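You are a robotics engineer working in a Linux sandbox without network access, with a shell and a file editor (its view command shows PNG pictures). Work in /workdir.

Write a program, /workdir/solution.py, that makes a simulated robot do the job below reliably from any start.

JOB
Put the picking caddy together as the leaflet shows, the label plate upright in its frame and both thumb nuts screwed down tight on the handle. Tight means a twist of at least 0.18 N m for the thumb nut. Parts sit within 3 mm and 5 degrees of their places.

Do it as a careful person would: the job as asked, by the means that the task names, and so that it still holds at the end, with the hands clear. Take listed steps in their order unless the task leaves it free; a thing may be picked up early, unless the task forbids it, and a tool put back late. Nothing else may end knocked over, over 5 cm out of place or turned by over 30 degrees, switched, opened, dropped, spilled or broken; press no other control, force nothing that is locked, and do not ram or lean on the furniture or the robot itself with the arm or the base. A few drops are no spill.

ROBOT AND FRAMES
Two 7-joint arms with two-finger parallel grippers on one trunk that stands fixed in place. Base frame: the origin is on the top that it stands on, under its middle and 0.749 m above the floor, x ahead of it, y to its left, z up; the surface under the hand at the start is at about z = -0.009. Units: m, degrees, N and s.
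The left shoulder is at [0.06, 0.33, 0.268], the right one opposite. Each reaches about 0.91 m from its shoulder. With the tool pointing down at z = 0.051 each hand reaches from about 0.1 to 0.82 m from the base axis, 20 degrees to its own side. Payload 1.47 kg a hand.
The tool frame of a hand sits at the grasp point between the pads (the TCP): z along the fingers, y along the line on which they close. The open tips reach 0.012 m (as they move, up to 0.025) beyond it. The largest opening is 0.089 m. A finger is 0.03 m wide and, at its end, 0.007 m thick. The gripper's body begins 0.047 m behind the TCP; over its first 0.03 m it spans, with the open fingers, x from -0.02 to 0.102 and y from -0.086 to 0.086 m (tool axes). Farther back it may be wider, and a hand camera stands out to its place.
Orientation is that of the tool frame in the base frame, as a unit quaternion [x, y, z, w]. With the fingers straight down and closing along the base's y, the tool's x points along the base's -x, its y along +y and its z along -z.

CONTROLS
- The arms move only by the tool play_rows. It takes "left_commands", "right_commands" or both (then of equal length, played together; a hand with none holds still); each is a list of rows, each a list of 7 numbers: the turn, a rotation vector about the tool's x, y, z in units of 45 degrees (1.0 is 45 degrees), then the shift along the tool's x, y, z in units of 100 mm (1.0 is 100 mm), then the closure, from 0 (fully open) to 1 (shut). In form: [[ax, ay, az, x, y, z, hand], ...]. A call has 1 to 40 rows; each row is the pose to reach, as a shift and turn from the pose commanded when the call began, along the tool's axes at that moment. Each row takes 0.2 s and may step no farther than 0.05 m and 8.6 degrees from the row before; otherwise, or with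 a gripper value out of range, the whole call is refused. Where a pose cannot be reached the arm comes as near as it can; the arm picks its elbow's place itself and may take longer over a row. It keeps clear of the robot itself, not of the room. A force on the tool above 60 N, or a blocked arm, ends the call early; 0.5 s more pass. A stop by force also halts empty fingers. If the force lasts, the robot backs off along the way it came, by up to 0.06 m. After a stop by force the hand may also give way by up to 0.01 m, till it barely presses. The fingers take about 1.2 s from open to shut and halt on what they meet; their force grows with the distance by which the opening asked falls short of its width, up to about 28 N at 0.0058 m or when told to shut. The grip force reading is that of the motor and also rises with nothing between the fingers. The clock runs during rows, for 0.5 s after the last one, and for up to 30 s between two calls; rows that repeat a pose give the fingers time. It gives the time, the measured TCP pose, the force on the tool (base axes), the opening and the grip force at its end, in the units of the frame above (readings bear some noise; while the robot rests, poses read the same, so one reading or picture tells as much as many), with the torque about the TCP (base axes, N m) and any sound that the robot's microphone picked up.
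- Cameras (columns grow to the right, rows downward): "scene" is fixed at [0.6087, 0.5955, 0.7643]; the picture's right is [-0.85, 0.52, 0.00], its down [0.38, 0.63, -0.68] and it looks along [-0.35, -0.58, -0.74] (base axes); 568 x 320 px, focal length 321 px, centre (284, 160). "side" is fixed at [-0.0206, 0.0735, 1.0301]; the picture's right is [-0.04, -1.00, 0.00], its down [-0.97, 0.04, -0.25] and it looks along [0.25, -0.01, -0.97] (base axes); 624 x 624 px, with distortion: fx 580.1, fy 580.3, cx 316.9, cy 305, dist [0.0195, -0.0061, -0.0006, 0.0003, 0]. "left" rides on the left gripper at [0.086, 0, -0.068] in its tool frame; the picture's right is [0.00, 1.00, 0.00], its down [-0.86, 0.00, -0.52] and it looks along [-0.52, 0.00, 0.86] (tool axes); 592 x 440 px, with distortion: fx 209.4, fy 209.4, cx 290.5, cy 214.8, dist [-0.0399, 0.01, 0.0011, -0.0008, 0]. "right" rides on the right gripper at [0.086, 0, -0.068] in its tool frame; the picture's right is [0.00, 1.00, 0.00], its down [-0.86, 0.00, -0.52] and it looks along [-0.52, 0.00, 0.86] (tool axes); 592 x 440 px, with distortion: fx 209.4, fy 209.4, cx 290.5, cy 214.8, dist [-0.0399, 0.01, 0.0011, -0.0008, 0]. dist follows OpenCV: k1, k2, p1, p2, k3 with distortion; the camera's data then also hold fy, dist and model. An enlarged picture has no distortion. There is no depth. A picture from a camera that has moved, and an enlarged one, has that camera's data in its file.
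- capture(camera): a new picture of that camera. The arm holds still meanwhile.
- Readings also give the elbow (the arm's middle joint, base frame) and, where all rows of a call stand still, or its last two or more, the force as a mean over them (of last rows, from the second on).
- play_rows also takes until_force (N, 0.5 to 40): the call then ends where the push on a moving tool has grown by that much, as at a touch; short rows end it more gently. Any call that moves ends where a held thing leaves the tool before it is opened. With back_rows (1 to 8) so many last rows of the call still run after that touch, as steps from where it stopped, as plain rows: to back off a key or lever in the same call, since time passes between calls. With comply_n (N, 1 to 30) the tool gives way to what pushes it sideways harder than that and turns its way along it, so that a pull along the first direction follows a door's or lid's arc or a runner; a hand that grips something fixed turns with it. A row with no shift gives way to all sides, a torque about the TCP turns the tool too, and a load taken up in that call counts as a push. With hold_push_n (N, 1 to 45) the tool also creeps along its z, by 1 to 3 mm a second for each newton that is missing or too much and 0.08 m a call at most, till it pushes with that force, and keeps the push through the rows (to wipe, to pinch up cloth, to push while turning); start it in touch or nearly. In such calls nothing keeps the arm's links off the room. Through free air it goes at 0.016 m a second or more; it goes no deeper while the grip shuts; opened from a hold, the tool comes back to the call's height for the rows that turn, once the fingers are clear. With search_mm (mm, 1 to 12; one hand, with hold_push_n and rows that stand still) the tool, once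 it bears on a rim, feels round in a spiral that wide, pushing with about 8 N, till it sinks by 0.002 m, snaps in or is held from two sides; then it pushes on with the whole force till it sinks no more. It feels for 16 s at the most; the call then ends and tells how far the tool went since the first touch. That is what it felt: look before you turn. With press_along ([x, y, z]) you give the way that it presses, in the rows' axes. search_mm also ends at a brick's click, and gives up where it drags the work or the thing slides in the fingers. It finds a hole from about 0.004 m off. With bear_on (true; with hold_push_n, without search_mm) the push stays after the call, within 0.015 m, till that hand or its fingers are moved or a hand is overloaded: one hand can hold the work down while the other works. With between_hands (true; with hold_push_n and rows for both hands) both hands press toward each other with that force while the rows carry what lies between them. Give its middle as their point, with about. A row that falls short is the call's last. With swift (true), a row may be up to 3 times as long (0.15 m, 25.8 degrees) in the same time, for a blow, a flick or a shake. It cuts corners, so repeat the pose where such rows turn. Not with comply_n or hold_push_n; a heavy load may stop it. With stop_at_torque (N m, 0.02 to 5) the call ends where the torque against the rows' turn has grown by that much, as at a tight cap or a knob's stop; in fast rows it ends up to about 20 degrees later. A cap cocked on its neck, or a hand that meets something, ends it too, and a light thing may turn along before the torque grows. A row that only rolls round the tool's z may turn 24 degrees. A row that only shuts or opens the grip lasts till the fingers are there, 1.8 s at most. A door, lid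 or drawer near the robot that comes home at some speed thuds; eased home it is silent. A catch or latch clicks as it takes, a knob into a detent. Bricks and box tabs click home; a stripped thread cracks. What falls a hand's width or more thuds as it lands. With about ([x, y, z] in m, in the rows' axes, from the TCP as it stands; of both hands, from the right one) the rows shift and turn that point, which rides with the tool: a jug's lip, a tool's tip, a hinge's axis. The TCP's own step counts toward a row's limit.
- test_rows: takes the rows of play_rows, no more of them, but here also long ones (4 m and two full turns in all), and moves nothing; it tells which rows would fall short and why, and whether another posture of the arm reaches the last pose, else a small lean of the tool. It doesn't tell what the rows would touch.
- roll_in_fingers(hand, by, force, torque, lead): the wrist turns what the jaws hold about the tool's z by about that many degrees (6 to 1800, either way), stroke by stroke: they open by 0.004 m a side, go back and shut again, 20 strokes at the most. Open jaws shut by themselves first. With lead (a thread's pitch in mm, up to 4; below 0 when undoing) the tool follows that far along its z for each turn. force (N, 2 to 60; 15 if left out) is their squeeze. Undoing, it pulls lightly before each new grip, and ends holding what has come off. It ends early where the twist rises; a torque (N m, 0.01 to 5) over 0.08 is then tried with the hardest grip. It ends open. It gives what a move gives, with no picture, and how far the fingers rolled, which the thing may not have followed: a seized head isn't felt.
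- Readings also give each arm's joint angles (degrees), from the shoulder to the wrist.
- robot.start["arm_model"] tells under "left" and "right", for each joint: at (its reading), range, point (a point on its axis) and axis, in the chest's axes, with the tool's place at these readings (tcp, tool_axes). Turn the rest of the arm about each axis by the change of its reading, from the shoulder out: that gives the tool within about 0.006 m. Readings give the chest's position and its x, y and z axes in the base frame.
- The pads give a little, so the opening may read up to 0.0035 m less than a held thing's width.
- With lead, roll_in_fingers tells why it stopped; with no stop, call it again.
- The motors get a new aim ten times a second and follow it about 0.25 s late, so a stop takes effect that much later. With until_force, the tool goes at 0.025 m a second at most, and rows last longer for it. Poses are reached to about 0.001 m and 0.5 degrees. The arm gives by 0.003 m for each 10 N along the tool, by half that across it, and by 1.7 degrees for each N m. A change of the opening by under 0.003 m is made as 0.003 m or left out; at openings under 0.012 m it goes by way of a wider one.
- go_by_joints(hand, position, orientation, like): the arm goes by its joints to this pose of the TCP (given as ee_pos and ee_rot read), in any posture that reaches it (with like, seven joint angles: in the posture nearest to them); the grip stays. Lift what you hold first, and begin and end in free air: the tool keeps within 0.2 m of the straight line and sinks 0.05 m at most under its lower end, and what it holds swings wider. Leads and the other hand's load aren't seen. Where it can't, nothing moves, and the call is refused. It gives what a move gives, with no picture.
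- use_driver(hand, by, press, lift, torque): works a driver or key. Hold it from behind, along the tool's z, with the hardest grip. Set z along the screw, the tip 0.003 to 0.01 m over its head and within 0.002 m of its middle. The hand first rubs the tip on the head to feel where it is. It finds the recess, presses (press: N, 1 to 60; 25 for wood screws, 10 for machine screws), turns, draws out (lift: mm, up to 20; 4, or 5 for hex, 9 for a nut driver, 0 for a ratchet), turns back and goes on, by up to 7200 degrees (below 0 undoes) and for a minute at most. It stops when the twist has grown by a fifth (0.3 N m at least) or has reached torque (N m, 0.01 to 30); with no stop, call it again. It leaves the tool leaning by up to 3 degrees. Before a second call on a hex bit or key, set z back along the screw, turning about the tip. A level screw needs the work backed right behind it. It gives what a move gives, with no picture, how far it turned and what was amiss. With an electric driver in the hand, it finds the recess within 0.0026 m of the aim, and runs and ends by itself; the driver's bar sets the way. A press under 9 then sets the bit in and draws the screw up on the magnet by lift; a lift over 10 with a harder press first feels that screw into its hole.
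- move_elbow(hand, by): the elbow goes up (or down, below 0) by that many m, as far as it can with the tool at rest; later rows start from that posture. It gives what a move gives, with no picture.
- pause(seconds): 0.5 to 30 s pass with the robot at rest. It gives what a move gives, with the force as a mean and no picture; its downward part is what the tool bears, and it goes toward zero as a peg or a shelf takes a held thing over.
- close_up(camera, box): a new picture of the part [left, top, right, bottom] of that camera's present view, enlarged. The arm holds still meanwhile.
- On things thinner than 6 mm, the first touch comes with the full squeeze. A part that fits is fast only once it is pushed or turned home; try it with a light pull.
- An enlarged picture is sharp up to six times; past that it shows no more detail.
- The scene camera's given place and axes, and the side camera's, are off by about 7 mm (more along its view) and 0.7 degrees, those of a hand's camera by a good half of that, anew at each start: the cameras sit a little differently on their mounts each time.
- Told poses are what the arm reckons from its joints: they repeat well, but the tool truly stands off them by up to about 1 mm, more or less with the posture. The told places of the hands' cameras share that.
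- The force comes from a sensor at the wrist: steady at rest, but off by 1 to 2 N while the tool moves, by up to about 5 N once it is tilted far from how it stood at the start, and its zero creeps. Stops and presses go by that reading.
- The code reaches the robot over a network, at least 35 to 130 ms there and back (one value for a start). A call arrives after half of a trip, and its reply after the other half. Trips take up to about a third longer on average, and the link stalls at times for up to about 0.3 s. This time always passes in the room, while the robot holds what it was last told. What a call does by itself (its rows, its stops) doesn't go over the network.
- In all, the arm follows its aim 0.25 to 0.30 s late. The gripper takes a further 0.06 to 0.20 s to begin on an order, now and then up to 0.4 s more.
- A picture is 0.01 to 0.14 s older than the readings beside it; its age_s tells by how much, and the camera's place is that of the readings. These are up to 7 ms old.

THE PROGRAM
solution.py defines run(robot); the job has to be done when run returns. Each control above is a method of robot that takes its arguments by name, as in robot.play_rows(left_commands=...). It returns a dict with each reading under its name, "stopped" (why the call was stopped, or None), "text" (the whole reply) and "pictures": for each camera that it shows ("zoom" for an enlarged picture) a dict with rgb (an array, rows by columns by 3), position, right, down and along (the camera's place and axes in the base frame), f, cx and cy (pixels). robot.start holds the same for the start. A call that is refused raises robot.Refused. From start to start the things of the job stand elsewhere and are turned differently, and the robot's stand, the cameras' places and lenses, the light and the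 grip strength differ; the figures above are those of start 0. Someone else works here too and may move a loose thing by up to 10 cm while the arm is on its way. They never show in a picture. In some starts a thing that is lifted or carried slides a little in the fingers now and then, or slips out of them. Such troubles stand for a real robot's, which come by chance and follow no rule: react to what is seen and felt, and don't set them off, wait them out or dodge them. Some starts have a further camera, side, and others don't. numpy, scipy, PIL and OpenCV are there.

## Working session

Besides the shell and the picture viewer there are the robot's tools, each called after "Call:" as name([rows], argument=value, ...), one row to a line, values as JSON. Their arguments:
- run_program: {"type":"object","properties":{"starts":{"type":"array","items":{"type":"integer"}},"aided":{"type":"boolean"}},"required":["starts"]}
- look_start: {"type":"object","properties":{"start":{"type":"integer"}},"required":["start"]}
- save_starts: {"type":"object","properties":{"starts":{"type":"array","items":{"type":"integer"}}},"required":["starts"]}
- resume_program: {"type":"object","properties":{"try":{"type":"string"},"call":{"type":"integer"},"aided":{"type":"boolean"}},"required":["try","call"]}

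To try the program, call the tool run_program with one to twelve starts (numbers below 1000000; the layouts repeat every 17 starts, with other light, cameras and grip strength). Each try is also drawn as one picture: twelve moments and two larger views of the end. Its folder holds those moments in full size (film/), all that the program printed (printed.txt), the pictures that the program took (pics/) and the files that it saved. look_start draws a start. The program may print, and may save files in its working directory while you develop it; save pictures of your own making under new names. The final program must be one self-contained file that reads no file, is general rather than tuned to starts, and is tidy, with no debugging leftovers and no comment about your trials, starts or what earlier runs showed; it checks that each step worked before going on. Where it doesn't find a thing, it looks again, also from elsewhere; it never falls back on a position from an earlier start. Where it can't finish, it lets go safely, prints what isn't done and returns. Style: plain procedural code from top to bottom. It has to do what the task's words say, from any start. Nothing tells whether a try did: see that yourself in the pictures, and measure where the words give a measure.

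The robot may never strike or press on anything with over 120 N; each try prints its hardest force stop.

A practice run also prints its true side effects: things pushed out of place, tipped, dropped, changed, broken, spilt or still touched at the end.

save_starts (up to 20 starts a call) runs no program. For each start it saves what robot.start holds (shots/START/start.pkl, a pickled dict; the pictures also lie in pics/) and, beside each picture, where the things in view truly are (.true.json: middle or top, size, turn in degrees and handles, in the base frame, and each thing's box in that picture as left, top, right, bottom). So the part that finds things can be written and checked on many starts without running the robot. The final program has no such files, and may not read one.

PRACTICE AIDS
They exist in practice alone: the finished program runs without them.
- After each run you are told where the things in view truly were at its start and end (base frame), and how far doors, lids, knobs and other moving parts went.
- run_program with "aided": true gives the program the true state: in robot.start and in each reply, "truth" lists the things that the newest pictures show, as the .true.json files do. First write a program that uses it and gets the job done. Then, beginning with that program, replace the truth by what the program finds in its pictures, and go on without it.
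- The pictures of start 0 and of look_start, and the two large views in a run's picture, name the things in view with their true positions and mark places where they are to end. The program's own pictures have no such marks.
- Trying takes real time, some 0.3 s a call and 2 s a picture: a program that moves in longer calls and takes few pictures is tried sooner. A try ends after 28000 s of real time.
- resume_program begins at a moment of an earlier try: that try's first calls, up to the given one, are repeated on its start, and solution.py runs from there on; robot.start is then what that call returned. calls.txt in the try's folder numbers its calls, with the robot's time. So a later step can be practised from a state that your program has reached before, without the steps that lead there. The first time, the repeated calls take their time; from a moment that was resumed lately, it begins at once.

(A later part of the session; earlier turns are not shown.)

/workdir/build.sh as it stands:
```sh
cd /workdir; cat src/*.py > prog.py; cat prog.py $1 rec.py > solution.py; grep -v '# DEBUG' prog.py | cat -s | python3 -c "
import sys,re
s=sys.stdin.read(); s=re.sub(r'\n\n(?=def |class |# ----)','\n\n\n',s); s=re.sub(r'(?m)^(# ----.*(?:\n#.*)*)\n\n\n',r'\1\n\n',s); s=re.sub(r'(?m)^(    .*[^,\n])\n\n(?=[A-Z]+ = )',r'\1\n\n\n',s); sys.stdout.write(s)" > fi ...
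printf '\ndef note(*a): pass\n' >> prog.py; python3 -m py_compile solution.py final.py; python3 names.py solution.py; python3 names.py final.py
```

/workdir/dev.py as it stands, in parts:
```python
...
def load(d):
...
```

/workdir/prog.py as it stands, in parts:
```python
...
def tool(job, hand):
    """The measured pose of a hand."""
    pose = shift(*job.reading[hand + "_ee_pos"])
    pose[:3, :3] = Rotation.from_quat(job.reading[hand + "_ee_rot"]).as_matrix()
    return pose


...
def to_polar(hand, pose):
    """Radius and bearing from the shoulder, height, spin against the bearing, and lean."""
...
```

```bash
cd /workdir && cat > u11.py <<'E'
from dev import *
for d in sorted(glob.glob('runs/0*_start*')):
    s=int(d.split('start')[1])
    if not os.path.exists(d+'/rec.pkl') or d<'runs/018': continue
    start,log=pickle.load(open(d+'/rec.pkl','rb')); last=None; prev=None
    for n,(name,a,r) in enumerate(log,1):
        if not isinstance(r,dict) or 'left_ee_pos' not in r: continue
        if name=='roll_in_fingers':
            h=a['hand']; p=to_polar(h,tool(SimpleNamespace(reading=last),h))
            odd=r['stopped'] and 'torque' not in r['stopped'] or (not r['stopped'] and r['fingers rolled']<1000)
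            if (p[0]<0.215 and prev!='roll_in_fingers' and r.get('fingers rolled',0)>100) or odd: print(d[5:],n,h,p[:4].round(2),last[h+'_joint angles'],'->',r[h+'_joint angles'] if odd else '',r.get('fingers rolled'),r.get('strokes'),(r['stopped'] or '')[:30])
        last=r; prev=name
E
python3 u11.py | cut -c1-200
```

```text
019_start0 777 right [ 0.38 56.11  0.1  33.24] [-60.5, 10.0, 116.0, 144.7, -13.6, 40.8, 156.9] -> [-61.7, 11.0, 116.9, 146.0, -15.2, 39.4, 157.9] 900.0 6 
019_start0 955 right [ 0.57 69.02  0.1  20.81] [71.0, 28.1, -2.4, 100.4, 1.7, 52.4, 158.1] -> [70.7, 27.5, -2.2, 101.7, 2.1, 50.9, 158.0] 900.0 6 
019_start10 1049 right [ 0.31 41.67  0.1  29.78] [2.5, -23.9, 41.7, 158.2, 24.2, 42.5, 131.8] -> [-7.3, -28.6, 52.5, 158.4, 33.3, 44.0, 175.5] 950.0 6 
019_start10 1103 right [ 0.48 63.06  0.1  28.23] [51.9, 11.4, 11.5, 126.1, -3.7, 41.9, 154.5] -> [52.1, 12.0, 11.5, 125.6, -4.9, 42.5, 155.9] 900.0 6 
019_start16 1982 left [  0.3  -40.34   0.1  338.08] [90.3, -32.4, -53.2, 158.4, -34.9, 49.0, -175.4] -> [89.8, -31.7, -52.8, 158.9, -35.2, 47.8, -175.3] 900.0 6 
019_start18 1704 right [ 0.57 68.89  0.1  20.3 ] [69.0, 27.2, -0.2, 102.2, 0.1, 50.8, 159.6] -> [70.1, 27.8, -1.8, 101.6, 2.1, 51.2, 158.4] 900.0 6 
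019_start2 583 left [  0.31 -30.34   0.1  336.08] [84.2, -32.7, -57.7, 157.8, -37.8, 47.8, -175.6] -> [85.8, -32.6, -59.5, 157.3, -38.1, 48.0, -175.4] 900.0 6 
019_start2 638 left [ 0.29 12.74  0.1   3.7 ] [30.9, -30.5, -47.5, 160.2, -30.6, 46.3, -153.4] -> [29.4, -29.4, -46.1, 160.9, -29.7, 44.7, -174.7] 920.0 6 
019_start9 1359 right [ 0.26 33.37  0.11 27.04] [-112.9, 40.3, 140.8, 167.0, -30.9, 50.4, 175.5] -> [-113.9, 39.5, 141.6, 167.2, -30.2, 49.8, 175.3] 900.0 6 
020_start20 351 right [ 0.44 59.85  0.1  34.28] [172.2, -12.3, -112.1, 133.7, -16.3, 42.7, 157.6] -> [172.3, -11.9, -112.0, 134.3, -17.4, 42.0, 159.1] 900.0 6 
020_start20 410 left [  0.24 -15.29   0.1  349.06] [47.5, -44.1, -38.2, 169.8, -33.0, 52.4, -166.5] -> [49.1, -45.9, -40.7, 170.5, -36.5, 52.4, -175.4] 910.0 6 
020_start22 391 right [ 0.39 52.37  0.1  17.43] [-10.6, -9.4, 63.4, 144.0, 12.5, 41.3, 153.2] -> [6.8, -5.6, 45.4, 144.4, 7.1, 39.9, 174.1] 930.0 6 
020_start22 448 left [  0.26 -30.89   0.1  335.7 ] [73.1, -41.6, -47.1, 165.2, -38.1, 52.8, -175.6] -> [74.5, -42.0, -49.4, 165.2, -39.5, 52.7, -175.4] 900.0 6 
020_start23 387 right [  0.2   -2.67   0.11 159.53] [-7.7, -43.0, 2.9, 172.4, 5.3, 58.2, 14.3] ->  1070.0 7 
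020_start23 388 right [  0.2   -2.86   0.1  349.73] [-36.7, -49.1, 35.4, 171.2, 31.7, 64.3, 162.5] -> [-40.0, -50.7, 39.2, 171.2, 34.7, 65.6, 171.2] 910.0 6 
020_start23 441 right [ 0.29 47.69  0.1  18.64] [3.2, -33.1, 48.5, 161.2, 33.7, 47.8, 136.0] -> [-4.5, -37.7, 56.6, 160.7, 41.7, 50.8, 170.7] 940.0 6 
020_start25 438 right [ 0.36 51.2   0.11 16.53] [-6.9, -17.9, 59.4, 148.5, 22.1, 42.9, 147.0] -> [-11.1, -18.3, 63.0, 147.7, 24.3, 44.1, 175.5] 930.0 6 
020_start26 385 right [ 0.26 33.25  0.11 27.16] [-3.0, -39.8, 40.6, 166.1, 32.4, 51.9, 128.2] -> [-12.5, -46.0, 51.4, 165.7, 43.0, 56.0, 170.9] 950.0 6 
020_start27 351 right [ 0.31 41.54  0.1  29.5 ] [7.8, -21.7, 35.9, 158.5, 20.1, 40.9, 135.1] -> [-9.1, -28.5, 54.5, 157.9, 33.5, 44.2, 175.4] 950.0 6 
020_start27 405 right [ 0.48 63.32  0.1  30.01] [51.4, 12.1, 12.2, 125.0, -3.6, 43.8, 152.6] -> [52.1, 12.6, 11.3, 124.9, -3.4, 43.1, 153.0] 900.0 6 
020_start28 623 right [ 0.3  43.21  0.11 18.89] [1.1, -27.2, 44.8, 158.1, 26.5, 46.0, 141.0] -> [-6.4, -31.2, 52.7, 158.1, 34.1, 47.8, 175.4] 940.0 6 
020_start28 678 right [ 0.49 60.96  0.11 21.34] [52.2, 13.4, 9.0, 122.0, -2.7, 44.9, 160.5] -> [52.7, 13.3, 8.6, 122.8, -3.0, 43.7, 161.5] 900.0 6 
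020_start29 365 right [  0.25 -12.67   0.1  340.04] [-47.3, -42.7, 40.4, 168.1, 33.2, 52.6, 175.4] -> [-47.5, -42.7, 41.0, 168.5, 33.9, 52.0, 175.3] 900.0 6 
020_start29 419 right [ 0.27 36.74  0.1  36.42] [-0.3, -34.3, 40.6, 163.4, 29.5, 49.2, 121.1] -> [-11.3, -39.9, 52.2, 162.5, 39.9, 53.4, 173.8] 960.0 6 
020_start30 491 right [ 0.36 46.53  0.1  27.46] [19.4, -11.1, 27.8, 150.9, 8.4, 38.3, 146.3] -> [9.4, -11.8, 38.5, 150.8, 10.4, 38.4, 155.9] 910.0 6 
020_start30 551 left [  0.29 -38.78   0.1  337.28] [85.4, -35.2, -51.5, 161.4, -36.5, 48.1, -175.7] -> [87.8, -34.9, -53.2, 160.9, -37.7, 48.7, -175.2] 900.0 6 
020_start31 353 right [ 0.34 43.34  0.11 30.4 ] [-0.9, -20.0, 45.5, 153.4, 22.2, 42.5, 132.5] -> [-14.9, -26.0, 60.0, 152.6, 32.5, 45.6, 175.0] 950.0 6 
020_start31 406 right [ 0.5  64.22  0.11 19.78] [56.7, 14.9, 7.5, 119.5, -1.6, 46.2, 161.2] -> [56.6, 15.3, 7.7, 119.5, -1.8, 45.8, 161.5] 900.0 6 
020_start32 351 right [ 0.45 63.18  0.1  28.77] [45.6, 7.5, 17.8, 130.7, -3.5, 42.3, 154.0] -> [45.1, 7.9, 18.1, 130.5, -3.2, 42.5, 154.0] 900.0 6 
020_start32 413 right [ 0.65 73.63  0.11  9.46] [80.7, 35.5, -8.5, 90.4, 5.8, 46.4, 167.3] -> [82.1, 35.1, -10.1, 91.5, 6.1, 45.3, 166.9] 900.0 6 
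020_start9 355 right [  0.26  33.01   0.11 342.62] [-11.7, -46.2, 49.2, 165.6, 41.9, 56.8, 165.3] -> [-11.3, -46.0, 49.4, 166.1, 42.5, 55.7, 175.5] 910.0 6 
021_start26 352 right [ 0.26 33.07  0.11 27.85] [-2.3, -40.9, 40.8, 167.0, 33.1, 50.8, 127.9] -> [-12.1, -46.1, 50.4, 165.7, 42.6, 56.4, 170.9] 950.0 6 
021_start26 789 right [ 0.43 56.28  0.11 34.53] [30.1, 4.2, 26.5, 134.3, -3.9, 42.6, 148.6] -> [34.0, 4.3, 22.5, 134.7, -3.5, 42.0, 148.4] 900.0 6 
021_start28 357 right [ 0.3  43.03  0.1  20.83] [1.9, -27.1, 44.6, 158.8, 26.0, 44.5, 140.1] -> [-9.2, -32.6, 56.4, 158.0, 36.4, 47.7, 172.8] 940.0 6 
021_start28 455 left [  0.33 -44.26   0.11  17.91] [47.7, -15.0, -3.9, 155.0, -0.6, 39.3, -162.0] -> [47.3, -14.1, -3.5, 154.6, -0.9, 39.4, -162.0] 900.0 6 
021_start43 352 right [ 0.26 33.29  0.11 27.38] [-2.1, -40.7, 40.2, 167.0, 33.4, 51.1, 127.4] -> [-10.1, -45.9, 49.7, 166.4, 41.7, 54.9, 172.2] 950.0 6 
021_start43 757 right [ 0.43 56.27  0.1  34.14] [32.1, 4.0, 24.2, 134.9, -2.6, 41.6, 147.8] -> [34.4, 4.1, 21.8, 135.3, -1.8, 41.0, 147.3] 900.0 6 
021_start9 355 right [ 0.26 33.12  0.11 27.55] [-3.0, -40.0, 40.6, 166.1, 32.4, 52.0, 127.9] -> [-12.6, -46.1, 51.1, 165.2, 42.0, 56.8, 171.0] 950.0 6 
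021_start9 834 right [ 0.43 56.26  0.1  33.74] [31.7, 4.4, 24.8, 134.3, -3.3, 42.4, 148.8] -> [34.4, 4.7, 21.9, 134.5, -2.1, 41.5, 147.9] 900.0 6 
022_start25 379 right [ 0.36 51.01  0.11 18.06] [-4.1, -17.0, 56.4, 149.2, 21.2, 41.5, 146.0] -> [-19.5, -27.7, 72.3, 147.8, 36.3, 46.7, 175.7] 940.0 6 
022_start25 553 right [ 0.55 66.4   0.11 24.01] [64.1, 22.2, 2.4, 108.6, -0.8, 49.1, 156.4] -> [64.5, 22.1, 1.9, 109.4, -0.3, 48.0, 156.4] 900.0 6 
022_start33 355 right [ 0.35 44.39  0.1  28.11] [-6.1, -16.4, 51.4, 150.6, 20.6, 41.7, 136.0] -> [-24.0, -27.1, 70.3, 149.7, 36.6, 46.0, 175.6] 950.0 6 
022_start33 410 right [ 0.52 63.75  0.1  18.71] [61.6, 17.8, 2.1, 115.7, 0.0, 45.9, 161.1] -> [60.2, 17.8, 3.7, 116.2, -1.2, 45.5, 162.3] 900.0 6 
022_start34 358 left [  0.4  -58.27   0.1   32.98] [31.4, 0.1, 26.7, 139.9, 0.2, 41.0, -147.2] -> [29.1, 0.7, 29.1, 140.1, -0.6, 40.1, -146.9] 900.0 6 
022_start34 416 right [ 0.57 69.02  0.1   0.87] [86.1, 28.3, -19.3, 102.9, 11.3, 49.8, 171.8] -> [97.7, 31.8, -33.2, 102.1, 21.3, 51.6, 175.4] 910.0 6 
022_start35 474 right [ 0.38 56.09  0.1  21.32] [17.9, -6.6, 38.6, 146.6, 6.6, 38.8, 153.7] -> [17.5, -6.0, 38.8, 146.3, 6.1, 39.3, 154.3] 900.0 6 
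022_start36 434 left [  0.3  -30.53   0.1  335.91] [84.3, -32.4, -56.8, 157.8, -37.9, 48.4, -175.1] -> [84.7, -32.7, -58.1, 158.0, -38.3, 47.8, -175.7] 900.0 6 
022_start36 488 left [ 0.29 12.66  0.1   2.96] [31.1, -31.2, -47.6, 160.5, -31.9, 46.5, -153.2] -> [29.3, -30.1, -46.2, 161.3, -30.7, 44.7, -174.5] 920.0 6 
022_start37 433 left [  0.36 -52.25   0.1   21.04] [43.8, -8.7, 8.8, 149.3, 1.4, 39.7, -159.8] -> [42.4, -8.5, 9.8, 149.5, 1.8, 39.3, -150.8] 890.0 6 
022_start37 488 left [  0.24 -15.08   0.1  334.37] [55.1, -49.9, -48.1, 169.4, -41.8, 56.8, -175.4] -> [55.7, -48.9, -49.1, 169.3, -42.3, 55.8, -175.8] 900.0 6 
022_start38 394 right [ 0.34 55.83  0.11  5.66] [-1.3, -23.9, 58.7, 151.5, 28.7, 45.9, 152.6] -> [-10.1, -29.9, 66.9, 150.6, 37.6, 49.6, 175.5] 930.0 6 
022_start38 452 left [  0.27 -36.83   0.11 332.25] [85.7, -43.7, -53.2, 163.0, -42.3, 55.8, -175.5] -> [85.2, -43.6, -53.1, 164.1, -43.4, 54.0, -175.5] 900.0 6 
022_start39 393 right [ 0.39 52.25  0.1  17.96] [14.7, -5.4, 37.7, 144.3, 5.2, 40.1, 158.2] -> [-30.0, -26.4, 82.3, 142.5, 36.9, 47.6, 175.4] 940.0 6 
022_start39 447 right [ 0.57 66.61  0.1  23.31] [67.4, 26.6, -1.2, 102.4, 1.9, 50.5, 155.2] -> [115.2, 45.9, -62.0, 99.4, 46.2, 63.8, 174.1] 409.0 8 
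022_start40 679 right [  0.19  -3.     0.1  161.03] [-99.2, 23.2, 106.0, 147.8, 155.8, -49.1, -130.9] ->  1080.0 7 
022_start40 745 right [ 0.29 47.34  0.1  19.66] [3.0, 7.9, 47.5, 133.7, 171.9, -41.2, -10.7] -> [20.4, 6.0, 28.1, 133.9, 176.3, -40.7, 174.4] 172.0 7 the arm has no room for the st
022_start40 771 right [  0.29  47.3    0.1  210.1 ] [-11.8, 11.5, 65.5, 134.2, 164.4, -42.1, 167.4] -> [5.3, 6.9, 46.2, 134.5, 171.3, -40.7, 151.0] 890.0 6 
022_start41 485 left [  0.33 -52.34   0.11  21.02] [51.3, -14.3, 1.1, 154.2, 0.1, 40.3, -158.9] -> [52.3, -14.5, 0.1, 155.0, 0.2, 38.9, -159.5] 900.0 6 
022_start41 737 right [ 0.65 70.34  0.11  3.6 ] [84.4, 37.0, -17.2, 89.2, 11.8, 47.1, 169.9] -> [81.7, 36.8, -13.7, 89.4, 8.9, 46.3, 171.8] 900.0 6 
022_start42 385 right [ 0.36 50.79  0.11 19.26] [-6.6, -17.2, 58.4, 148.2, 21.3, 43.1, 144.7] -> [-19.6, -26.1, 71.3, 147.1, 34.5, 47.5, 175.3] 940.0 6 
022_start42 561 right [ 0.55 66.38  0.11 24.59] [63.6, 22.0, 2.8, 108.7, -0.3, 49.2, 155.5] -> [64.2, 21.8, 2.3, 109.3, -0.7, 48.3, 156.0] 900.0 6 
022_start44 352 right [ 0.31 41.59  0.1  30.18] [9.1, -21.0, 34.4, 157.9, 18.1, 41.8, 136.1] -> [-8.2, -27.6, 53.3, 157.7, 32.3, 44.2, 175.7] 950.0 6 
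022_start44 406 right [ 0.48 63.19  0.1  29.24] [51.8, 12.6, 11.6, 124.2, -3.4, 44.3, 153.2] -> [52.4, 12.3, 11.1, 125.4, -3.5, 42.6, 154.2] 900.0 6 
024_start11 803 right [  0.31  43.05   0.11 339.79] [-6.5, -30.9, 52.2, 157.3, 33.1, 48.5, 175.0] -> [-8.1, -32.1, 54.4, 157.6, 35.1, 48.5, 174.3] 900.0 6 
024_start12 894 right [  0.25 -13.3    0.1  340.2 ] [-47.5, -42.5, 40.0, 168.2, 32.9, 52.2, 175.6] -> [-48.6, -42.7, 42.2, 168.1, 34.6, 52.2, 175.6] 900.0 6 
024_start12 1013 right [ 0.27 36.76  0.11 37.14] [0.0, -34.6, 40.6, 163.5, 30.0, 48.4, 120.3] -> [-11.4, -41.3, 52.8, 163.0, 41.3, 53.1, 172.3] 960.0 6 
024_start13 912 left [  0.47 -58.33   0.1  356.07] [-2.0, 21.8, 63.0, 125.4, -27.5, 48.3, -163.7] -> [-0.7, 21.1, 61.6, 125.6, -26.3, 47.6, -174.9] 910.0 6 
024_start13 1083 right [ 0.53 64.76  0.1  19.08] [61.9, 19.9, 3.0, 112.9, -1.2, 47.4, 161.8] -> [62.6, 20.7, 2.3, 111.9, -0.5, 48.4, 161.9] 900.0 6 
024_start14 1246 left [  0.3  -43.9    0.11 342.57] [87.2, -29.0, -46.2, 158.8, -29.2, 46.0, -175.4] -> [87.7, -28.8, -47.1, 159.0, -29.8, 45.7, -175.1] 900.0 6 
024_start15 886 right [ 0.45 62.92  0.1  29.75] [39.1, 8.0, 24.1, 130.1, -4.8, 43.7, 153.8] -> [43.5, 7.6, 19.7, 130.8, -3.8, 42.7, 153.7] 900.0 6 
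024_start15 967 right [ 0.65 73.4   0.1  19.6 ] [78.4, 42.9, -7.2, 75.8, 5.4, 62.8, 157.5] -> [78.9, 43.1, -8.0, 75.8, 6.2, 62.5, 157.4] 900.0 6 
024_start4 752 right [ 0.34 55.7   0.11  5.23] [-2.1, -25.1, 59.9, 151.9, 30.0, 45.7, 152.4] -> [-1.2, -24.6, 59.3, 152.3, 29.4, 44.9, 173.0] 920.0 6 
024_start4 1035 right [ 0.54 66.66  0.1  24.31] [63.1, 22.1, 3.9, 109.4, -2.0, 48.7, 157.1] -> [64.6, 22.0, 2.1, 109.8, -1.0, 48.3, 156.3] 900.0 6 
024_start5 1681 left [  0.43 -56.55   0.11  21.39] [23.8, 3.1, 32.8, 136.2, -2.8, 40.8, -156.4] -> [22.8, 4.0, 33.7, 135.6, -3.2, 41.7, -156.4] 900.0 6 
024_start5 1890 right [  0.57  66.84   0.11 221.46] [-89.2, -29.6, 152.3, 101.5, 16.5, 52.7, -52.1] -> [-88.5, -30.0, 151.7, 101.9, 16.0, 51.9, -31.5] 920.0 6 
024_start7 832 right [ 0.45 62.6   0.11 14.74] [65.0, 5.9, -2.5, 131.8, 0.5, 42.4, 164.8] -> [47.9, 6.4, 14.9, 132.1, -2.4, 41.8, 157.5] 890.0 6 
024_start7 910 left [  0.22 -11.38   0.11 330.05] [53.4, -58.2, -49.3, 170.8, -45.6, 64.4, -175.7] -> [44.1, -52.4, -41.4, 172.6, -37.7, 57.1, -173.4] 890.0 6 
025_start45 338 right [ 0.3  43.26  0.11 19.  ] [0.2, -27.7, 46.1, 158.0, 26.8, 46.2, 140.9] -> [-8.2, -31.6, 55.0, 157.6, 34.4, 48.2, 176.1] 940.0 6 
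025_start45 430 right [ 0.49 60.88  0.11 22.64] [52.6, 12.8, 8.3, 122.6, -1.9, 44.4, 158.6] -> [52.5, 13.5, 8.7, 122.0, -2.9, 44.8, 159.8] 900.0 6 
025_start46 471 right [  0.25 -12.88   0.11 340.47] [-44.7, -42.3, 36.6, 168.9, 32.1, 51.3, 175.3] -> [-47.8, -43.0, 40.1, 168.6, 34.7, 52.1, 173.9] 900.0 6 
025_start46 542 right [ 0.27 36.67  0.11 35.77] [-1.1, -34.9, 41.3, 163.5, 31.1, 48.9, 120.5] -> [-13.1, -42.1, 53.9, 162.2, 42.5, 54.8, 172.0] 960.0 6 
025_start47 386 right [ 0.36 46.25  0.1  22.4 ] [19.7, -10.2, 26.7, 149.7, 8.3, 40.1, 151.0] -> [-19.6, -21.6, 67.3, 148.8, 30.1, 44.1, 175.3] 940.0 6 
025_start47 580 right [ 0.53 64.91  0.1  28.33] [59.8, 19.7, 5.6, 113.5, -3.4, 46.8, 154.2] -> [61.2, 20.4, 3.9, 112.7, -1.8, 47.2, 153.2] 900.0 6 
025_start48 332 right [ 0.34 43.68  0.11 30.06] [-2.7, -20.2, 47.9, 152.6, 21.4, 43.8, 133.8] -> [-17.3, -27.2, 62.7, 151.6, 33.4, 47.5, 175.4] 950.0 6 
025_start48 402 right [ 0.5  64.29  0.11 29.6 ] [55.4, 14.9, 9.2, 119.6, -3.3, 45.8, 152.8] -> [55.4, 14.7, 9.2, 120.3, -3.3, 45.0, 152.7] 900.0 6 
025_start49 336 right [ 0.45 63.14  0.1  29.12] [44.5, 7.2, 18.7, 131.1, -3.1, 42.0, 153.0] -> [44.0, 7.3, 19.4, 131.4, -3.6, 41.6, 153.9] 900.0 6 
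025_start49 415 right [ 0.65 73.35  0.1  19.4 ] [77.9, 42.1, -6.5, 77.3, 4.8, 61.1, 158.0] -> [78.9, 42.6, -8.0, 76.7, 6.4, 61.2, 157.6] 900.0 6 
025_start50 339 right [ 0.35 44.57  0.11 27.13] [-7.9, -18.0, 53.8, 150.3, 21.3, 43.0, 136.8] -> [-22.5, -28.0, 68.4, 149.7, 36.9, 47.3, 175.2] 950.0 6 
025_start50 431 right [ 0.52 63.74  0.1  28.53] [57.1, 18.4, 6.9, 114.8, -2.4, 47.4, 153.0] -> [60.0, 18.7, 4.1, 114.6, -1.5, 47.4, 162.8] 910.0 6 
025_start51 340 left [  0.41 -58.11   0.1   33.15] [31.8, 0.0, 26.5, 139.9, -0.5, 40.6, -146.3] -> [29.9, 0.2, 28.5, 140.4, -0.7, 39.9, -146.3] 900.0 6 
025_start51 413 right [ 0.57 69.25  0.1  20.43] [71.4, 27.3, -2.2, 101.9, 0.3, 50.5, 159.5] -> [71.2, 27.9, -2.3, 101.2, 1.1, 51.1, 159.2] 900.0 6 
025_start52 440 right [ 0.38 55.81  0.1  33.06] [37.0, -5.5, 18.8, 145.8, 3.2, 39.8, 144.5] -> [23.5, -5.7, 32.4, 146.0, 5.3, 39.3, 153.4] 910.0 6 
025_start52 539 right [ 0.57 68.82  0.1  20.21] [70.1, 26.8, -1.4, 102.6, 0.8, 50.7, 159.3] -> [70.7, 27.1, -2.2, 102.6, 1.3, 50.3, 159.7] 900.0 6 
025_start53 345 left [  0.31 -30.51   0.1  336.61] [83.4, -33.2, -56.5, 158.0, -37.8, 48.3, -175.0] -> [82.7, -32.4, -56.4, 158.8, -38.0, 46.3, -175.2] 900.0 6 
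025_start53 416 left [ 0.29 12.69  0.1   3.86] [29.1, -30.2, -45.5, 161.1, -31.3, 44.9, -152.8] -> [40.3, -36.8, -57.7, 160.2, -42.2, 49.3, -175.6] 930.0 6 
025_start54 420 right [ 0.44 59.58  0.1  33.82] [37.2, 5.4, 22.4, 133.6, -2.9, 41.9, 148.3] -> [38.3, 5.6, 21.1, 133.7, -2.7, 41.5, 147.9] 900.0 6 
025_start54 494 left [  0.24 -14.98   0.1  349.43] [46.5, -44.1, -37.3, 169.8, -32.1, 52.5, -166.8] -> [48.1, -43.6, -38.4, 169.8, -33.7, 52.5, -175.2] 910.0 6 
025_start55 410 right [ 0.34 55.51  0.11  5.93] [-0.3, -22.2, 56.9, 151.6, 28.2, 45.0, 152.2] -> [-10.2, -29.4, 67.0, 150.8, 37.7, 49.0, 175.9] 930.0 6 
025_start55 485 left [  0.27 -37.01   0.1    8.77] [65.7, -33.7, -33.2, 165.5, -23.5, 46.2, -154.3] -> [78.5, -39.0, -47.4, 164.6, -36.1, 50.2, -175.3] 930.0 6 
< truncated lines 100-113 >
026_start62 473 right [ 0.49 60.78  0.11 21.92] [53.7, 13.5, 7.2, 121.9, -1.9, 44.8, 159.3] -> [53.2, 13.4, 8.1, 122.7, -3.3, 43.7, 161.1] 900.0 6 
026_start63 339 right [  0.25 -12.98   0.11 340.09] [-47.1, -42.7, 39.7, 168.2, 33.0, 52.3, 175.5] -> [-46.6, -42.7, 38.9, 168.9, 34.0, 51.6, 174.9] 900.0 6 
026_start63 409 right [  0.27  37.03   0.11 351.93] [-10.3, -40.7, 52.0, 162.3, 39.0, 53.5, 158.8] -> [-9.6, -39.2, 51.1, 162.7, 38.2, 52.0, 169.5] 910.0 6 
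026_start64 379 right [ 0.36 46.52  0.1  26.65] [21.7, -9.6, 25.0, 149.5, 7.0, 39.9, 147.9] -> [10.8, -10.6, 36.3, 149.7, 10.7, 39.8, 155.0] 910.0 6 
026_start64 457 left [  0.29 -38.93   0.1  336.41] [85.8, -35.1, -50.3, 161.0, -36.8, 49.7, -175.4] -> [87.7, -35.5, -52.3, 160.8, -38.0, 50.0, -175.4] 900.0 6 
026_start65 339 right [ 0.34 43.3   0.11 30.6 ] [-1.5, -20.9, 46.5, 153.5, 22.5, 42.6, 132.4] -> [-13.7, -26.4, 59.0, 152.9, 32.6, 45.2, 175.5] 950.0 6 
026_start65 450 right [ 0.5  64.2   0.11 20.7 ] [56.5, 14.6, 8.0, 120.0, -2.6, 45.3, 161.1] -> [55.2, 15.4, 9.3, 118.9, -2.9, 46.7, 151.7] 890.0 6 
026_start66 331 right [ 0.45 63.09  0.1  29.34] [45.1, 7.6, 18.1, 130.5, -3.3, 42.7, 153.1] -> [45.0, 7.5, 18.3, 131.2, -3.6, 41.6, 153.9] 900.0 6 
026_start66 480 right [ 0.65 73.34  0.1  48.66] [75.2, 42.2, -2.8, 77.0, 2.6, 60.8, 129.8] -> [72.8, 41.8, 1.1, 78.2, -1.5, 59.4, 122.5] 890.0 6 
026_start67 340 right [ 0.35 44.64  0.11 28.27] [-8.3, -17.3, 54.5, 149.9, 19.6, 42.7, 137.3] -> [-23.8, -28.3, 70.6, 149.1, 35.9, 47.4, 175.5] 950.0 6 
026_start67 411 right [ 0.52 63.79  0.11 19.57] [60.9, 17.7, 3.1, 115.9, -1.4, 46.3, 161.5] -> [60.4, 17.9, 3.6, 115.9, -1.6, 46.2, 161.9] 900.0 6 
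026_start68 340 left [  0.41 -58.18   0.1   32.53] [31.3, 0.1, 27.2, 139.9, -1.3, 40.5, -146.0] -> [29.3, 0.5, 29.0, 140.1, -1.4, 40.1, -145.8] 900.0 6 
026_start68 414 right [ 0.57 69.16  0.1  21.49] [70.1, 27.8, -1.2, 101.1, 1.3, 51.5, 157.5] -> [71.0, 28.0, -2.2, 101.3, 1.7, 51.2, 157.4] 900.0 6 
027_start0 716 right [ 0.38 56.04  0.1  23.41] [27.8, -5.6, 28.4, 145.9, 4.7, 38.9, 152.9] -> [21.1, -5.4, 35.6, 145.8, 3.9, 38.7, 153.9] 900.0 6 
027_start0 920 left [  0.24 -31.05   0.1  336.44] [69.0, -46.9, -45.3, 169.1, -38.5, 54.9, -175.5] -> [68.9, -46.2, -44.2, 169.6, -39.0, 54.5, -175.1] 900.0 6 
027_start1 628 left [  0.41 -58.65   0.1  351.65] [-28.6, 47.7, 92.4, 135.7, -56.5, 62.9, -147.3] -> [-29.1, 50.8, 92.8, 136.1, -59.2, 63.8, -157.1] 910.0 6 
027_start1 834 right [  0.57  68.86   0.1  359.37] [87.0, 28.3, -20.6, 102.7, 11.9, 50.6, 172.8] -> [101.6, 33.9, -38.5, 100.8, 24.4, 54.8, 175.4] 910.0 6 
027_start10 932 left [  0.51 -62.8    0.1  359.45] [10.2, 30.0, 57.5, 115.5, -31.6, 52.7, -158.6] -> [9.0, 31.3, 59.3, 115.6, -34.7, 53.2, -167.4] 910.0 6 
027_start10 1078 left [  0.32 -47.24   0.1   20.65] [52.8, -17.2, -6.1, 157.8, -2.2, 39.2, -158.0] -> [51.9, -16.1, -4.6, 157.1, -2.2, 39.8, -157.4] 900.0 6 
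027_start14 4070 right [ 0.5  64.1   0.11 20.95] [58.6, 14.9, 5.4, 119.0, -0.8, 46.9, 159.3] -> [57.0, 14.7, 7.4, 120.1, -2.5, 45.0, 160.9] 900.0 6 
027_start16 617 left [  0.48 -58.92   0.11 357.07] [6.6, 20.7, 54.8, 122.3, -23.0, 48.5, -166.4] -> [4.6, 21.6, 57.0, 122.9, -25.0, 48.1, -175.3] 910.0 6 
027_start16 759 right [ 0.52 64.05  0.11 18.41] [63.5, 18.1, 0.5, 115.2, 0.2, 46.5, 161.3] -> [61.6, 18.7, 2.8, 114.9, -1.9, 46.9, 163.6] 900.0 6 
027_start2 959 left [  0.31 -30.48   0.1  336.22] [84.4, -33.3, -57.5, 157.8, -38.2, 48.5, -175.1] -> [84.1, -33.0, -57.7, 158.6, -39.3, 46.9, -175.4] 900.0 6 
027_start5 887 left [  0.43 -56.15   0.11 351.22] [-27.5, 38.1, 87.9, 132.6, -47.6, 56.8, -154.0] -> [-24.8, 21.8, 82.5, 134.8, -31.8, 46.8, -175.4] 910.0 6 
027_start6 733 right [  0.19  -2.37   0.1  160.  ] [-9.7, -55.2, 10.5, 178.9, 10.1, 56.4, 13.1] -> [-19.2, -55.5, 23.7, 178.2, 22.9, 57.6, 84.7] 980.0 6 
027_start6 734 right [ 0.19 -2.22  0.1  79.39] [-19.2, -55.5, 23.7, 178.2, 22.9, 57.6, 84.7] -> [-21.1, -56.0, 27.0, 178.3, 25.9, 57.8, 103.3] 920.0 6 
027_start6 809 right [  0.29  47.72   0.1  342.77] [-3.1, -37.4, 54.9, 160.4, 39.6, 51.5, 167.3] -> [-1.8, -35.7, 53.5, 160.8, 38.5, 49.8, 168.4] 900.0 6 
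028_start11 805 left [  0.5  -63.69   0.11 351.93] [9.2, 27.7, 59.0, 117.5, -30.8, 51.6, -166.5] -> [8.3, 27.5, 59.3, 118.4, -30.5, 50.1, -167.2] 900.0 6 
028_start11 937 left [  0.33 -44.17   0.11  22.96] [46.6, -15.1, -2.9, 154.6, -0.1, 40.6, -157.3] -> [46.6, -14.4, -2.8, 154.8, 0.0, 39.5, -157.1] 900.0 6 
028_start13 784 right [ 0.36 46.46  0.1  26.71] [15.4, -10.9, 31.6, 150.0, 9.4, 39.4, 146.2] -> [9.0, -10.9, 38.1, 149.8, 11.0, 39.4, 155.3] 910.0 6 
028_start13 865 left [  0.29 -38.92   0.1  337.33] [85.6, -34.2, -50.1, 160.8, -36.2, 49.1, -174.9] -> [85.1, -34.4, -50.1, 161.3, -36.6, 48.7, -175.5] 900.0 6 
028_start14 1173 right [ 0.34 43.62  0.11 29.96] [-10.4, -23.9, 56.2, 152.5, 27.3, 45.1, 129.6] -> [-17.0, -28.3, 63.2, 152.3, 34.3, 46.9, 175.4] 950.0 6 
028_start14 1297 left [  0.3  -43.93   0.11 343.  ] [85.3, -29.2, -44.6, 159.7, -29.2, 44.9, -175.2] -> [88.2, -29.8, -48.3, 159.3, -30.2, 45.4, -175.6] 900.0 6 
028_start15 1266 left [  0.33 -51.56   0.1   19.29] [52.8, -15.3, -1.3, 155.5, -0.5, 39.7, -160.4] -> [52.8, -15.1, -1.0, 155.9, -0.8, 38.9, -160.3] 900.0 6 
028_start15 1461 right [  0.65  73.41   0.11 179.19] [-84.0, -46.8, 146.4, 76.1, 26.4, 64.8, -13.1] -> [-82.1, -48.7, 143.2, 74.6, 28.8, 66.9, 36.9] 770.0 6 
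028_start15 1462 right [  0.65  73.78   0.11 128.37] [-82.1, -48.7, 143.2, 74.6, 28.8, 66.9, 36.9] -> [-77.7, -51.3, 135.0, 75.2, 36.6, 68.7, 13.2] 701.0 6 
028_start15 1463 right [  0.65  73.5    0.1  147.98] [-77.7, -51.3, 135.0, 75.2, 36.6, 68.7, 13.2] -> [-76.1, -52.7, 131.6, 75.2, 39.6, 69.7, -7.3] 640.0 7 
028_start3 657 right [ 0.43 59.41  0.1   4.69] [67.8, 4.6, -8.3, 134.3, 0.8, 41.3, 174.8] -> [45.6, 5.3, 14.0, 134.3, -2.3, 40.5, 157.2] 880.0 6 
028_start3 838 left [  0.24 -15.18   0.1  349.3 ] [46.0, -42.9, -36.3, 169.5, -30.8, 52.3, -167.9] -> [50.3, -44.2, -41.6, 169.2, -35.1, 53.1, -175.2] 910.0 6 
028_start4 595 left [  0.43 -63.31   0.1   29.49] [26.2, 3.6, 37.2, 136.4, -3.7, 40.4, -147.6] -> [24.5, 4.0, 38.5, 136.5, -2.4, 40.2, -161.9] 913.0 6 
028_start7 766 right [ 0.44 62.84  0.1  20.19] [50.8, 6.0, 12.0, 132.0, -1.5, 42.2, 160.8] -> [43.9, 6.5, 19.1, 132.4, -3.1, 41.4, 152.1] 890.0 6 
028_start7 938 left [  0.22 -11.46   0.11 330.24] [53.6, -58.8, -49.9, 170.9, -46.2, 64.5, -175.3] -> [45.4, -50.4, -40.9, 171.6, -36.6, 57.5, -172.7] 890.0 6 
028_start9 605 right [ 0.26 33.1   0.11 27.98] [-2.5, -39.0, 39.4, 165.6, 31.2, 52.0, 128.1] -> [-12.4, -45.0, 49.8, 164.7, 41.0, 57.2, 170.8] 950.0 6 
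028_start9 1152 left [  0.39 -51.33   0.11  27.32] [37.3, -5.0, 14.2, 144.0, 1.4, 40.9, -153.6] -> [36.0, -5.2, 15.4, 145.0, 2.0, 39.3, -154.3] 900.0 6 
032_start0 557 left [  0.41 -58.14   0.1   32.26] [28.8, 0.0, 29.5, 140.1, -0.7, 40.3, -147.0] -> [29.0, 0.0, 29.3, 140.6, -0.8, 39.6, -147.3] 900.0 6 
032_start0 677 right [ 0.57 69.04  0.1  20.8 ] [69.3, 27.6, -0.6, 101.3, 1.6, 51.0, 157.9] -> [70.6, 27.8, -1.9, 101.0, 1.9, 51.4, 158.0] 900.0 6 
032_start1 654 right [ 0.38 55.61  0.1  12.79] [-2.1, -10.6, 58.2, 146.0, 14.2, 40.6, 156.3] -> [-19.6, -20.4, 76.1, 145.3, 29.6, 43.8, 175.4] 930.0 6 
032_start1 749 right [ 0.57 68.74  0.1  20.05] [68.9, 27.0, -0.2, 102.2, 0.1, 50.9, 159.9] -> [69.9, 27.2, -1.7, 102.3, 2.0, 50.8, 158.8] 900.0 6 
032_start10 788 left [  0.51 -62.91   0.1  359.31] [9.3, 28.6, 57.7, 117.6, -32.0, 49.7, -158.5] -> [7.3, 30.6, 60.1, 117.4, -33.9, 50.1, -167.9] 910.0 6 
032_start10 1009 left [  0.32 -47.77   0.1   24.34] [49.4, -16.9, -1.5, 157.8, -1.4, 39.0, -154.3] -> [93.8, -24.0, -49.0, 157.1, -27.8, 42.1, -175.3] 940.0 6 
032_start16 1001 left [  0.48 -58.69   0.11  23.53] [19.5, 15.7, 40.4, 123.5, -14.3, 45.4, -146.2] -> [-1.6, 26.5, 63.8, 122.1, -30.7, 50.3, -175.5] 940.0 6 
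032_start16 1154 left [  0.3  -40.41   0.11 338.31] [89.0, -33.2, -51.9, 159.2, -35.4, 48.6, -174.9] -> [90.0, -33.7, -53.9, 159.0, -35.7, 48.3, -175.7] 900.0 6 
032_start2 1199 left [  0.31 -30.6    0.1  335.98] [84.6, -32.6, -56.9, 157.3, -37.7, 49.1, -175.2] -> [84.8, -33.1, -57.7, 157.9, -38.5, 48.3, -175.5] 900.0 6 
032_start5 679 right [ 0.39 52.09  0.11 16.98] [-10.3, -9.4, 62.5, 143.7, 13.2, 41.6, 152.9] -> [8.6, -6.4, 43.7, 145.0, 7.8, 39.1, 174.7] 930.0 6 
032_start5 847 right [ 0.57 66.61  0.11 21.77] [65.8, 26.9, 0.5, 101.5, 0.9, 52.0, 157.4] -> [68.1, 26.9, -1.8, 102.2, 1.6, 50.8, 157.3] 900.0 6 
032_start6 889 right [  0.19  -2.51   0.1  159.44] [-1.9, -54.6, -0.9, 179.2, -0.9, 55.4, 21.1] ->  1030.0 7 
032_start6 890 right [ 0.2  -2.59  0.1  29.3 ] [-25.6, -57.5, 31.3, 177.6, 30.4, 60.0, 129.1] -> [-23.8, -57.2, 30.0, 178.2, 29.4, 59.0, 120.9] 890.0 6 
032_start6 964 right [ 0.29 47.81  0.1  19.6 ] [3.7, -33.4, 48.2, 161.3, 33.7, 48.0, 135.1] -> [-1.1, -36.6, 53.4, 161.6, 40.0, 49.4, 170.4] 940.0 6 
032_start8 612 left [  0.44 -58.84   0.11 353.91] [-5.8, 11.9, 65.8, 131.7, -16.6, 44.9, -173.4] -> [-16.6, 21.2, 77.4, 131.4, -28.8, 47.4, -175.7] 910.0 6 
032_start8 1266 right [ 0.55 66.35  0.11 11.47] [71.7, 23.1, -6.0, 107.0, 3.2, 51.0, 166.3] -> [66.5, 22.6, -0.1, 108.3, 0.3, 49.3, 158.6] 890.0 6 
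037_start12 353 right [  0.25 -13.     0.1  340.11] [-46.9, -43.4, 40.6, 168.9, 33.8, 51.8, 175.6] -> [-47.0, -42.9, 40.3, 168.9, 34.0, 51.6, 175.4] 900.0 6 
037_start12 428 right [ 0.27 36.73  0.1  36.6 ] [-2.2, -36.1, 43.4, 164.0, 32.7, 48.7, 119.0] -> [-11.9, -42.1, 54.1, 163.1, 42.6, 53.3, 171.9] 960.0 6 
037_start3 442 right [ 0.44 59.56  0.1  24.77] [37.8, 4.8, 21.7, 134.6, -2.4, 40.4, 157.0] -> [38.7, 5.2, 21.1, 134.5, -3.4, 40.3, 157.8] 900.0 6 
037_start3 519 left [  0.24 -15.38   0.1  349.72] [44.8, -43.2, -34.9, 170.2, -30.4, 51.5, -167.8] -> [47.9, -44.6, -39.7, 170.3, -34.3, 52.0, -175.8] 910.0 6 
037_start6 413 right [  0.19  -2.66   0.1  160.4 ] [-15.6, -56.3, 18.3, 178.8, 18.0, 57.2, 7.1] -> [-13.8, -56.1, 17.3, 179.1, 16.8, 56.6, 49.9] 940.0 6 
037_start6 414 right [  0.19  -1.98   0.1  118.89] [-13.8, -56.1, 17.3, 179.1, 16.8, 56.6, 49.9] -> [-20.1, -56.8, 25.5, 178.8, 24.8, 57.8, 95.2] 950.0 6 
037_start6 501 right [ 0.29 47.82  0.1  20.58] [4.1, -32.9, 47.8, 161.6, 33.6, 47.5, 134.2] -> [-1.7, -36.2, 54.0, 161.2, 39.2, 49.4, 169.9] 940.0 6 
037_start70 356 left [  0.31 -30.65   0.1  336.14] [82.7, -32.6, -55.4, 158.2, -37.6, 47.8, -175.4] -> [84.6, -34.1, -58.1, 158.3, -39.6, 48.0, -175.4] 900.0 6 
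037_start70 431 left [ 0.29 12.58  0.1  47.52] [20.3, -27.4, -35.9, 161.6, -23.4, 43.0, -115.1] -> [34.7, -33.2, -51.6, 160.6, -35.8, 47.1, -175.9] 970.0 6 
038_start12 401 right [  0.25 -12.9    0.1  340.01] [-47.2, -43.1, 40.3, 168.6, 33.4, 52.4, 175.5] -> [-46.9, -42.2, 39.7, 168.9, 33.8, 51.3, 174.8] 900.0 6 
038_start12 476 right [ 0.27 36.45  0.1  36.47] [0.2, -34.6, 40.1, 164.3, 30.7, 47.6, 120.3] -> [-11.4, -42.4, 53.4, 163.5, 42.5, 53.1, 172.3] 960.0 6 
038_start15 348 right [ 0.45 63.12  0.1  28.82] [44.1, 7.2, 19.1, 131.3, -3.5, 42.0, 153.8] -> [44.5, 7.9, 18.9, 130.4, -4.0, 43.1, 154.5] 900.0 6 
038_start6 375 right [  0.19  -2.25   0.1  114.43] [-11.2, -55.5, 12.7, 178.9, 12.3, 56.6, 57.0] -> [-22.7, -59.8, 29.8, 178.7, 28.8, 60.1, 116.1] 970.0 6 
038_start6 376 right [ 0.19 -2.14  0.1  44.33] [-22.7, -59.8, 29.8, 178.7, 28.8, 60.1, 116.1] -> [-20.2, -57.0, 25.5, 178.3, 24.3, 58.8, 98.8] 880.0 6 
038_start6 451 right [ 0.29 47.62  0.1  18.81] [3.8, -33.1, 47.8, 161.5, 33.7, 47.5, 135.9] -> [-3.9, -38.3, 56.3, 161.0, 41.6, 50.9, 170.7] 940.0 6 
038_start9 360 right [ 0.26 33.17  0.11 26.73] [-2.5, -41.0, 40.1, 166.8, 33.4, 51.9, 127.9] -> [-10.1, -46.3, 49.2, 166.4, 41.9, 55.3, 172.1] 950.0 6 
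038_start9 812 right [ 0.43 56.23  0.11 24.36] [36.5, 3.7, 19.6, 134.9, -1.1, 41.5, 156.3] -> [34.9, 4.0, 21.2, 135.2, -1.4, 40.9, 156.6] 900.0 6 
039_start13 400 right [ 0.36 46.34  0.1  26.99] [19.0, -10.0, 27.7, 149.5, 7.7, 40.0, 147.0] -> [11.0, -10.2, 35.8, 149.6, 9.7, 39.6, 156.2] 910.0 6 
039_start13 480 left [  0.29 -39.01   0.1   22.33] [63.5, -26.6, -27.3, 162.8, -17.3, 42.6, -145.1] -> [79.2, -30.7, -43.9, 161.7, -30.1, 45.9, -175.7] 940.0 6 
039_start15 359 right [ 0.45 63.03  0.1  29.89] [44.4, 7.1, 18.8, 131.3, -3.7, 42.3, 152.9] -> [44.5, 7.9, 18.7, 130.3, -3.4, 43.4, 153.3] 900.0 6 
039_start15 447 right [ 0.65 73.35  0.1  19.4 ] [78.4, 43.2, -7.3, 75.5, 5.6, 62.6, 157.6] -> [79.3, 42.4, -8.3, 77.5, 6.2, 60.5, 157.5] 900.0 6 
039_start16 397 right [  0.35  44.7    0.11 343.32] [-13.7, -21.3, 59.4, 150.4, 28.1, 44.3, 175.0] -> [-15.7, -21.5, 61.7, 150.3, 28.7, 43.9, 175.0] 900.0 6 
039_start16 492 right [ 0.52 63.87  0.1  28.56] [57.6, 18.7, 6.7, 114.5, -2.7, 48.0, 153.2] -> [59.2, 18.5, 4.9, 115.5, -1.9, 46.4, 153.2] 900.0 6 
039_start4 364 right [ 0.34 55.64  0.1   5.03] [-1.7, -24.3, 59.1, 152.0, 29.8, 45.7, 152.4] -> [-9.4, -30.3, 66.3, 151.4, 38.9, 49.3, 175.4] 930.0 6 
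039_start4 444 left [  0.27 -37.07   0.1  332.96] [84.6, -43.7, -52.6, 163.7, -41.9, 54.9, -175.6] -> [83.5, -43.0, -51.7, 164.6, -42.6, 53.3, -175.4] 900.0 6 
039_start6 496 right [  0.19  -2.28   0.1  114.45] [-160.0, 59.2, 150.0, 177.8, -29.4, 61.1, 86.5] -> [-148.7, 67.8, 140.1, 176.0, -39.8, 70.9, 117.5] 300.0 5 the arm was blocked (arm near 
039_start6 530 right [ 0.19 -2.01  0.1  80.24] [-159.9, 59.0, 149.6, 177.9, -29.6, 60.6, 120.5] -> [-159.5, 60.2, 150.2, 177.3, -29.0, 62.5, 170.9] 260.0 8 
039_start6 531 right [ 0.19 -2.13  0.11 30.26] [-159.5, 60.2, 150.2, 177.3, -29.0, 62.5, 170.9] -> [-159.5, 60.2, 150.2, 177.3, -29.0, 62.5, 170.9] 0.0 0 the wrist has no room to roll
039_start6 583 right [ 0.19 -2.17  0.1  91.04] [-161.9, 58.7, 152.2, 178.3, -27.4, 60.2, 108.4] -> [-159.4, 61.1, 149.0, 177.3, -29.2, 62.9, 169.6] 300.0 9 
039_start6 584 right [ 0.19 -1.87  0.11 30.83] [-159.4, 61.1, 149.0, 177.3, -29.2, 62.9, 169.6] -> [-159.5, 61.0, 148.7, 177.2, -29.4, 62.8, 169.4] 0.0 0 the wrist has no room to roll
039_start6 633 right [ 0.19 -2.33  0.1  58.95] [-162.3, 58.5, 152.5, 178.3, -27.1, 60.3, 140.2] -> [-162.2, 58.5, 152.5, 178.3, -27.0, 60.2, 140.2] 0.0 0 the wrist has no room to roll
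039_start6 686 right [  0.19  -2.15   0.1  104.08] [-162.3, 58.9, 152.7, 178.6, -27.1, 60.1, 95.1] -> [-151.2, 65.6, 140.5, 176.1, -38.1, 67.8, 124.9] 290.0 6 the arm was blocked (arm near 
039_start6 753 right [  0.19  -2.54   0.1  125.66] [-162.7, 59.0, 152.4, 178.7, -27.3, 59.9, 73.5] -> [-151.9, 63.5, 141.7, 175.6, -36.4, 67.7, 111.2] 330.0 7 the grip shut on nothing
039_start6 813 right [  0.19  -2.6    0.1  147.54] [-162.0, 57.6, 151.1, 178.4, -28.4, 58.9, 52.1] -> [-150.7, 66.6, 139.6, 175.8, -39.8, 68.5, 113.6] 410.0 7 the grip shut on nothing
039_start6 880 right [  0.19  -2.82   0.1  143.2 ] [-162.7, 57.9, 151.5, 178.5, -27.6, 59.2, 55.9] ->  250.0 6 the twist at the wrist rose to
039_start6 991 right [ 0.29 47.77  0.1  29.48] [-87.5, 33.7, 130.8, 161.1, -33.3, 48.4, 175.2] -> [-87.8, 33.2, 130.9, 161.5, -33.8, 47.3, 175.2] 900.0 6 
```

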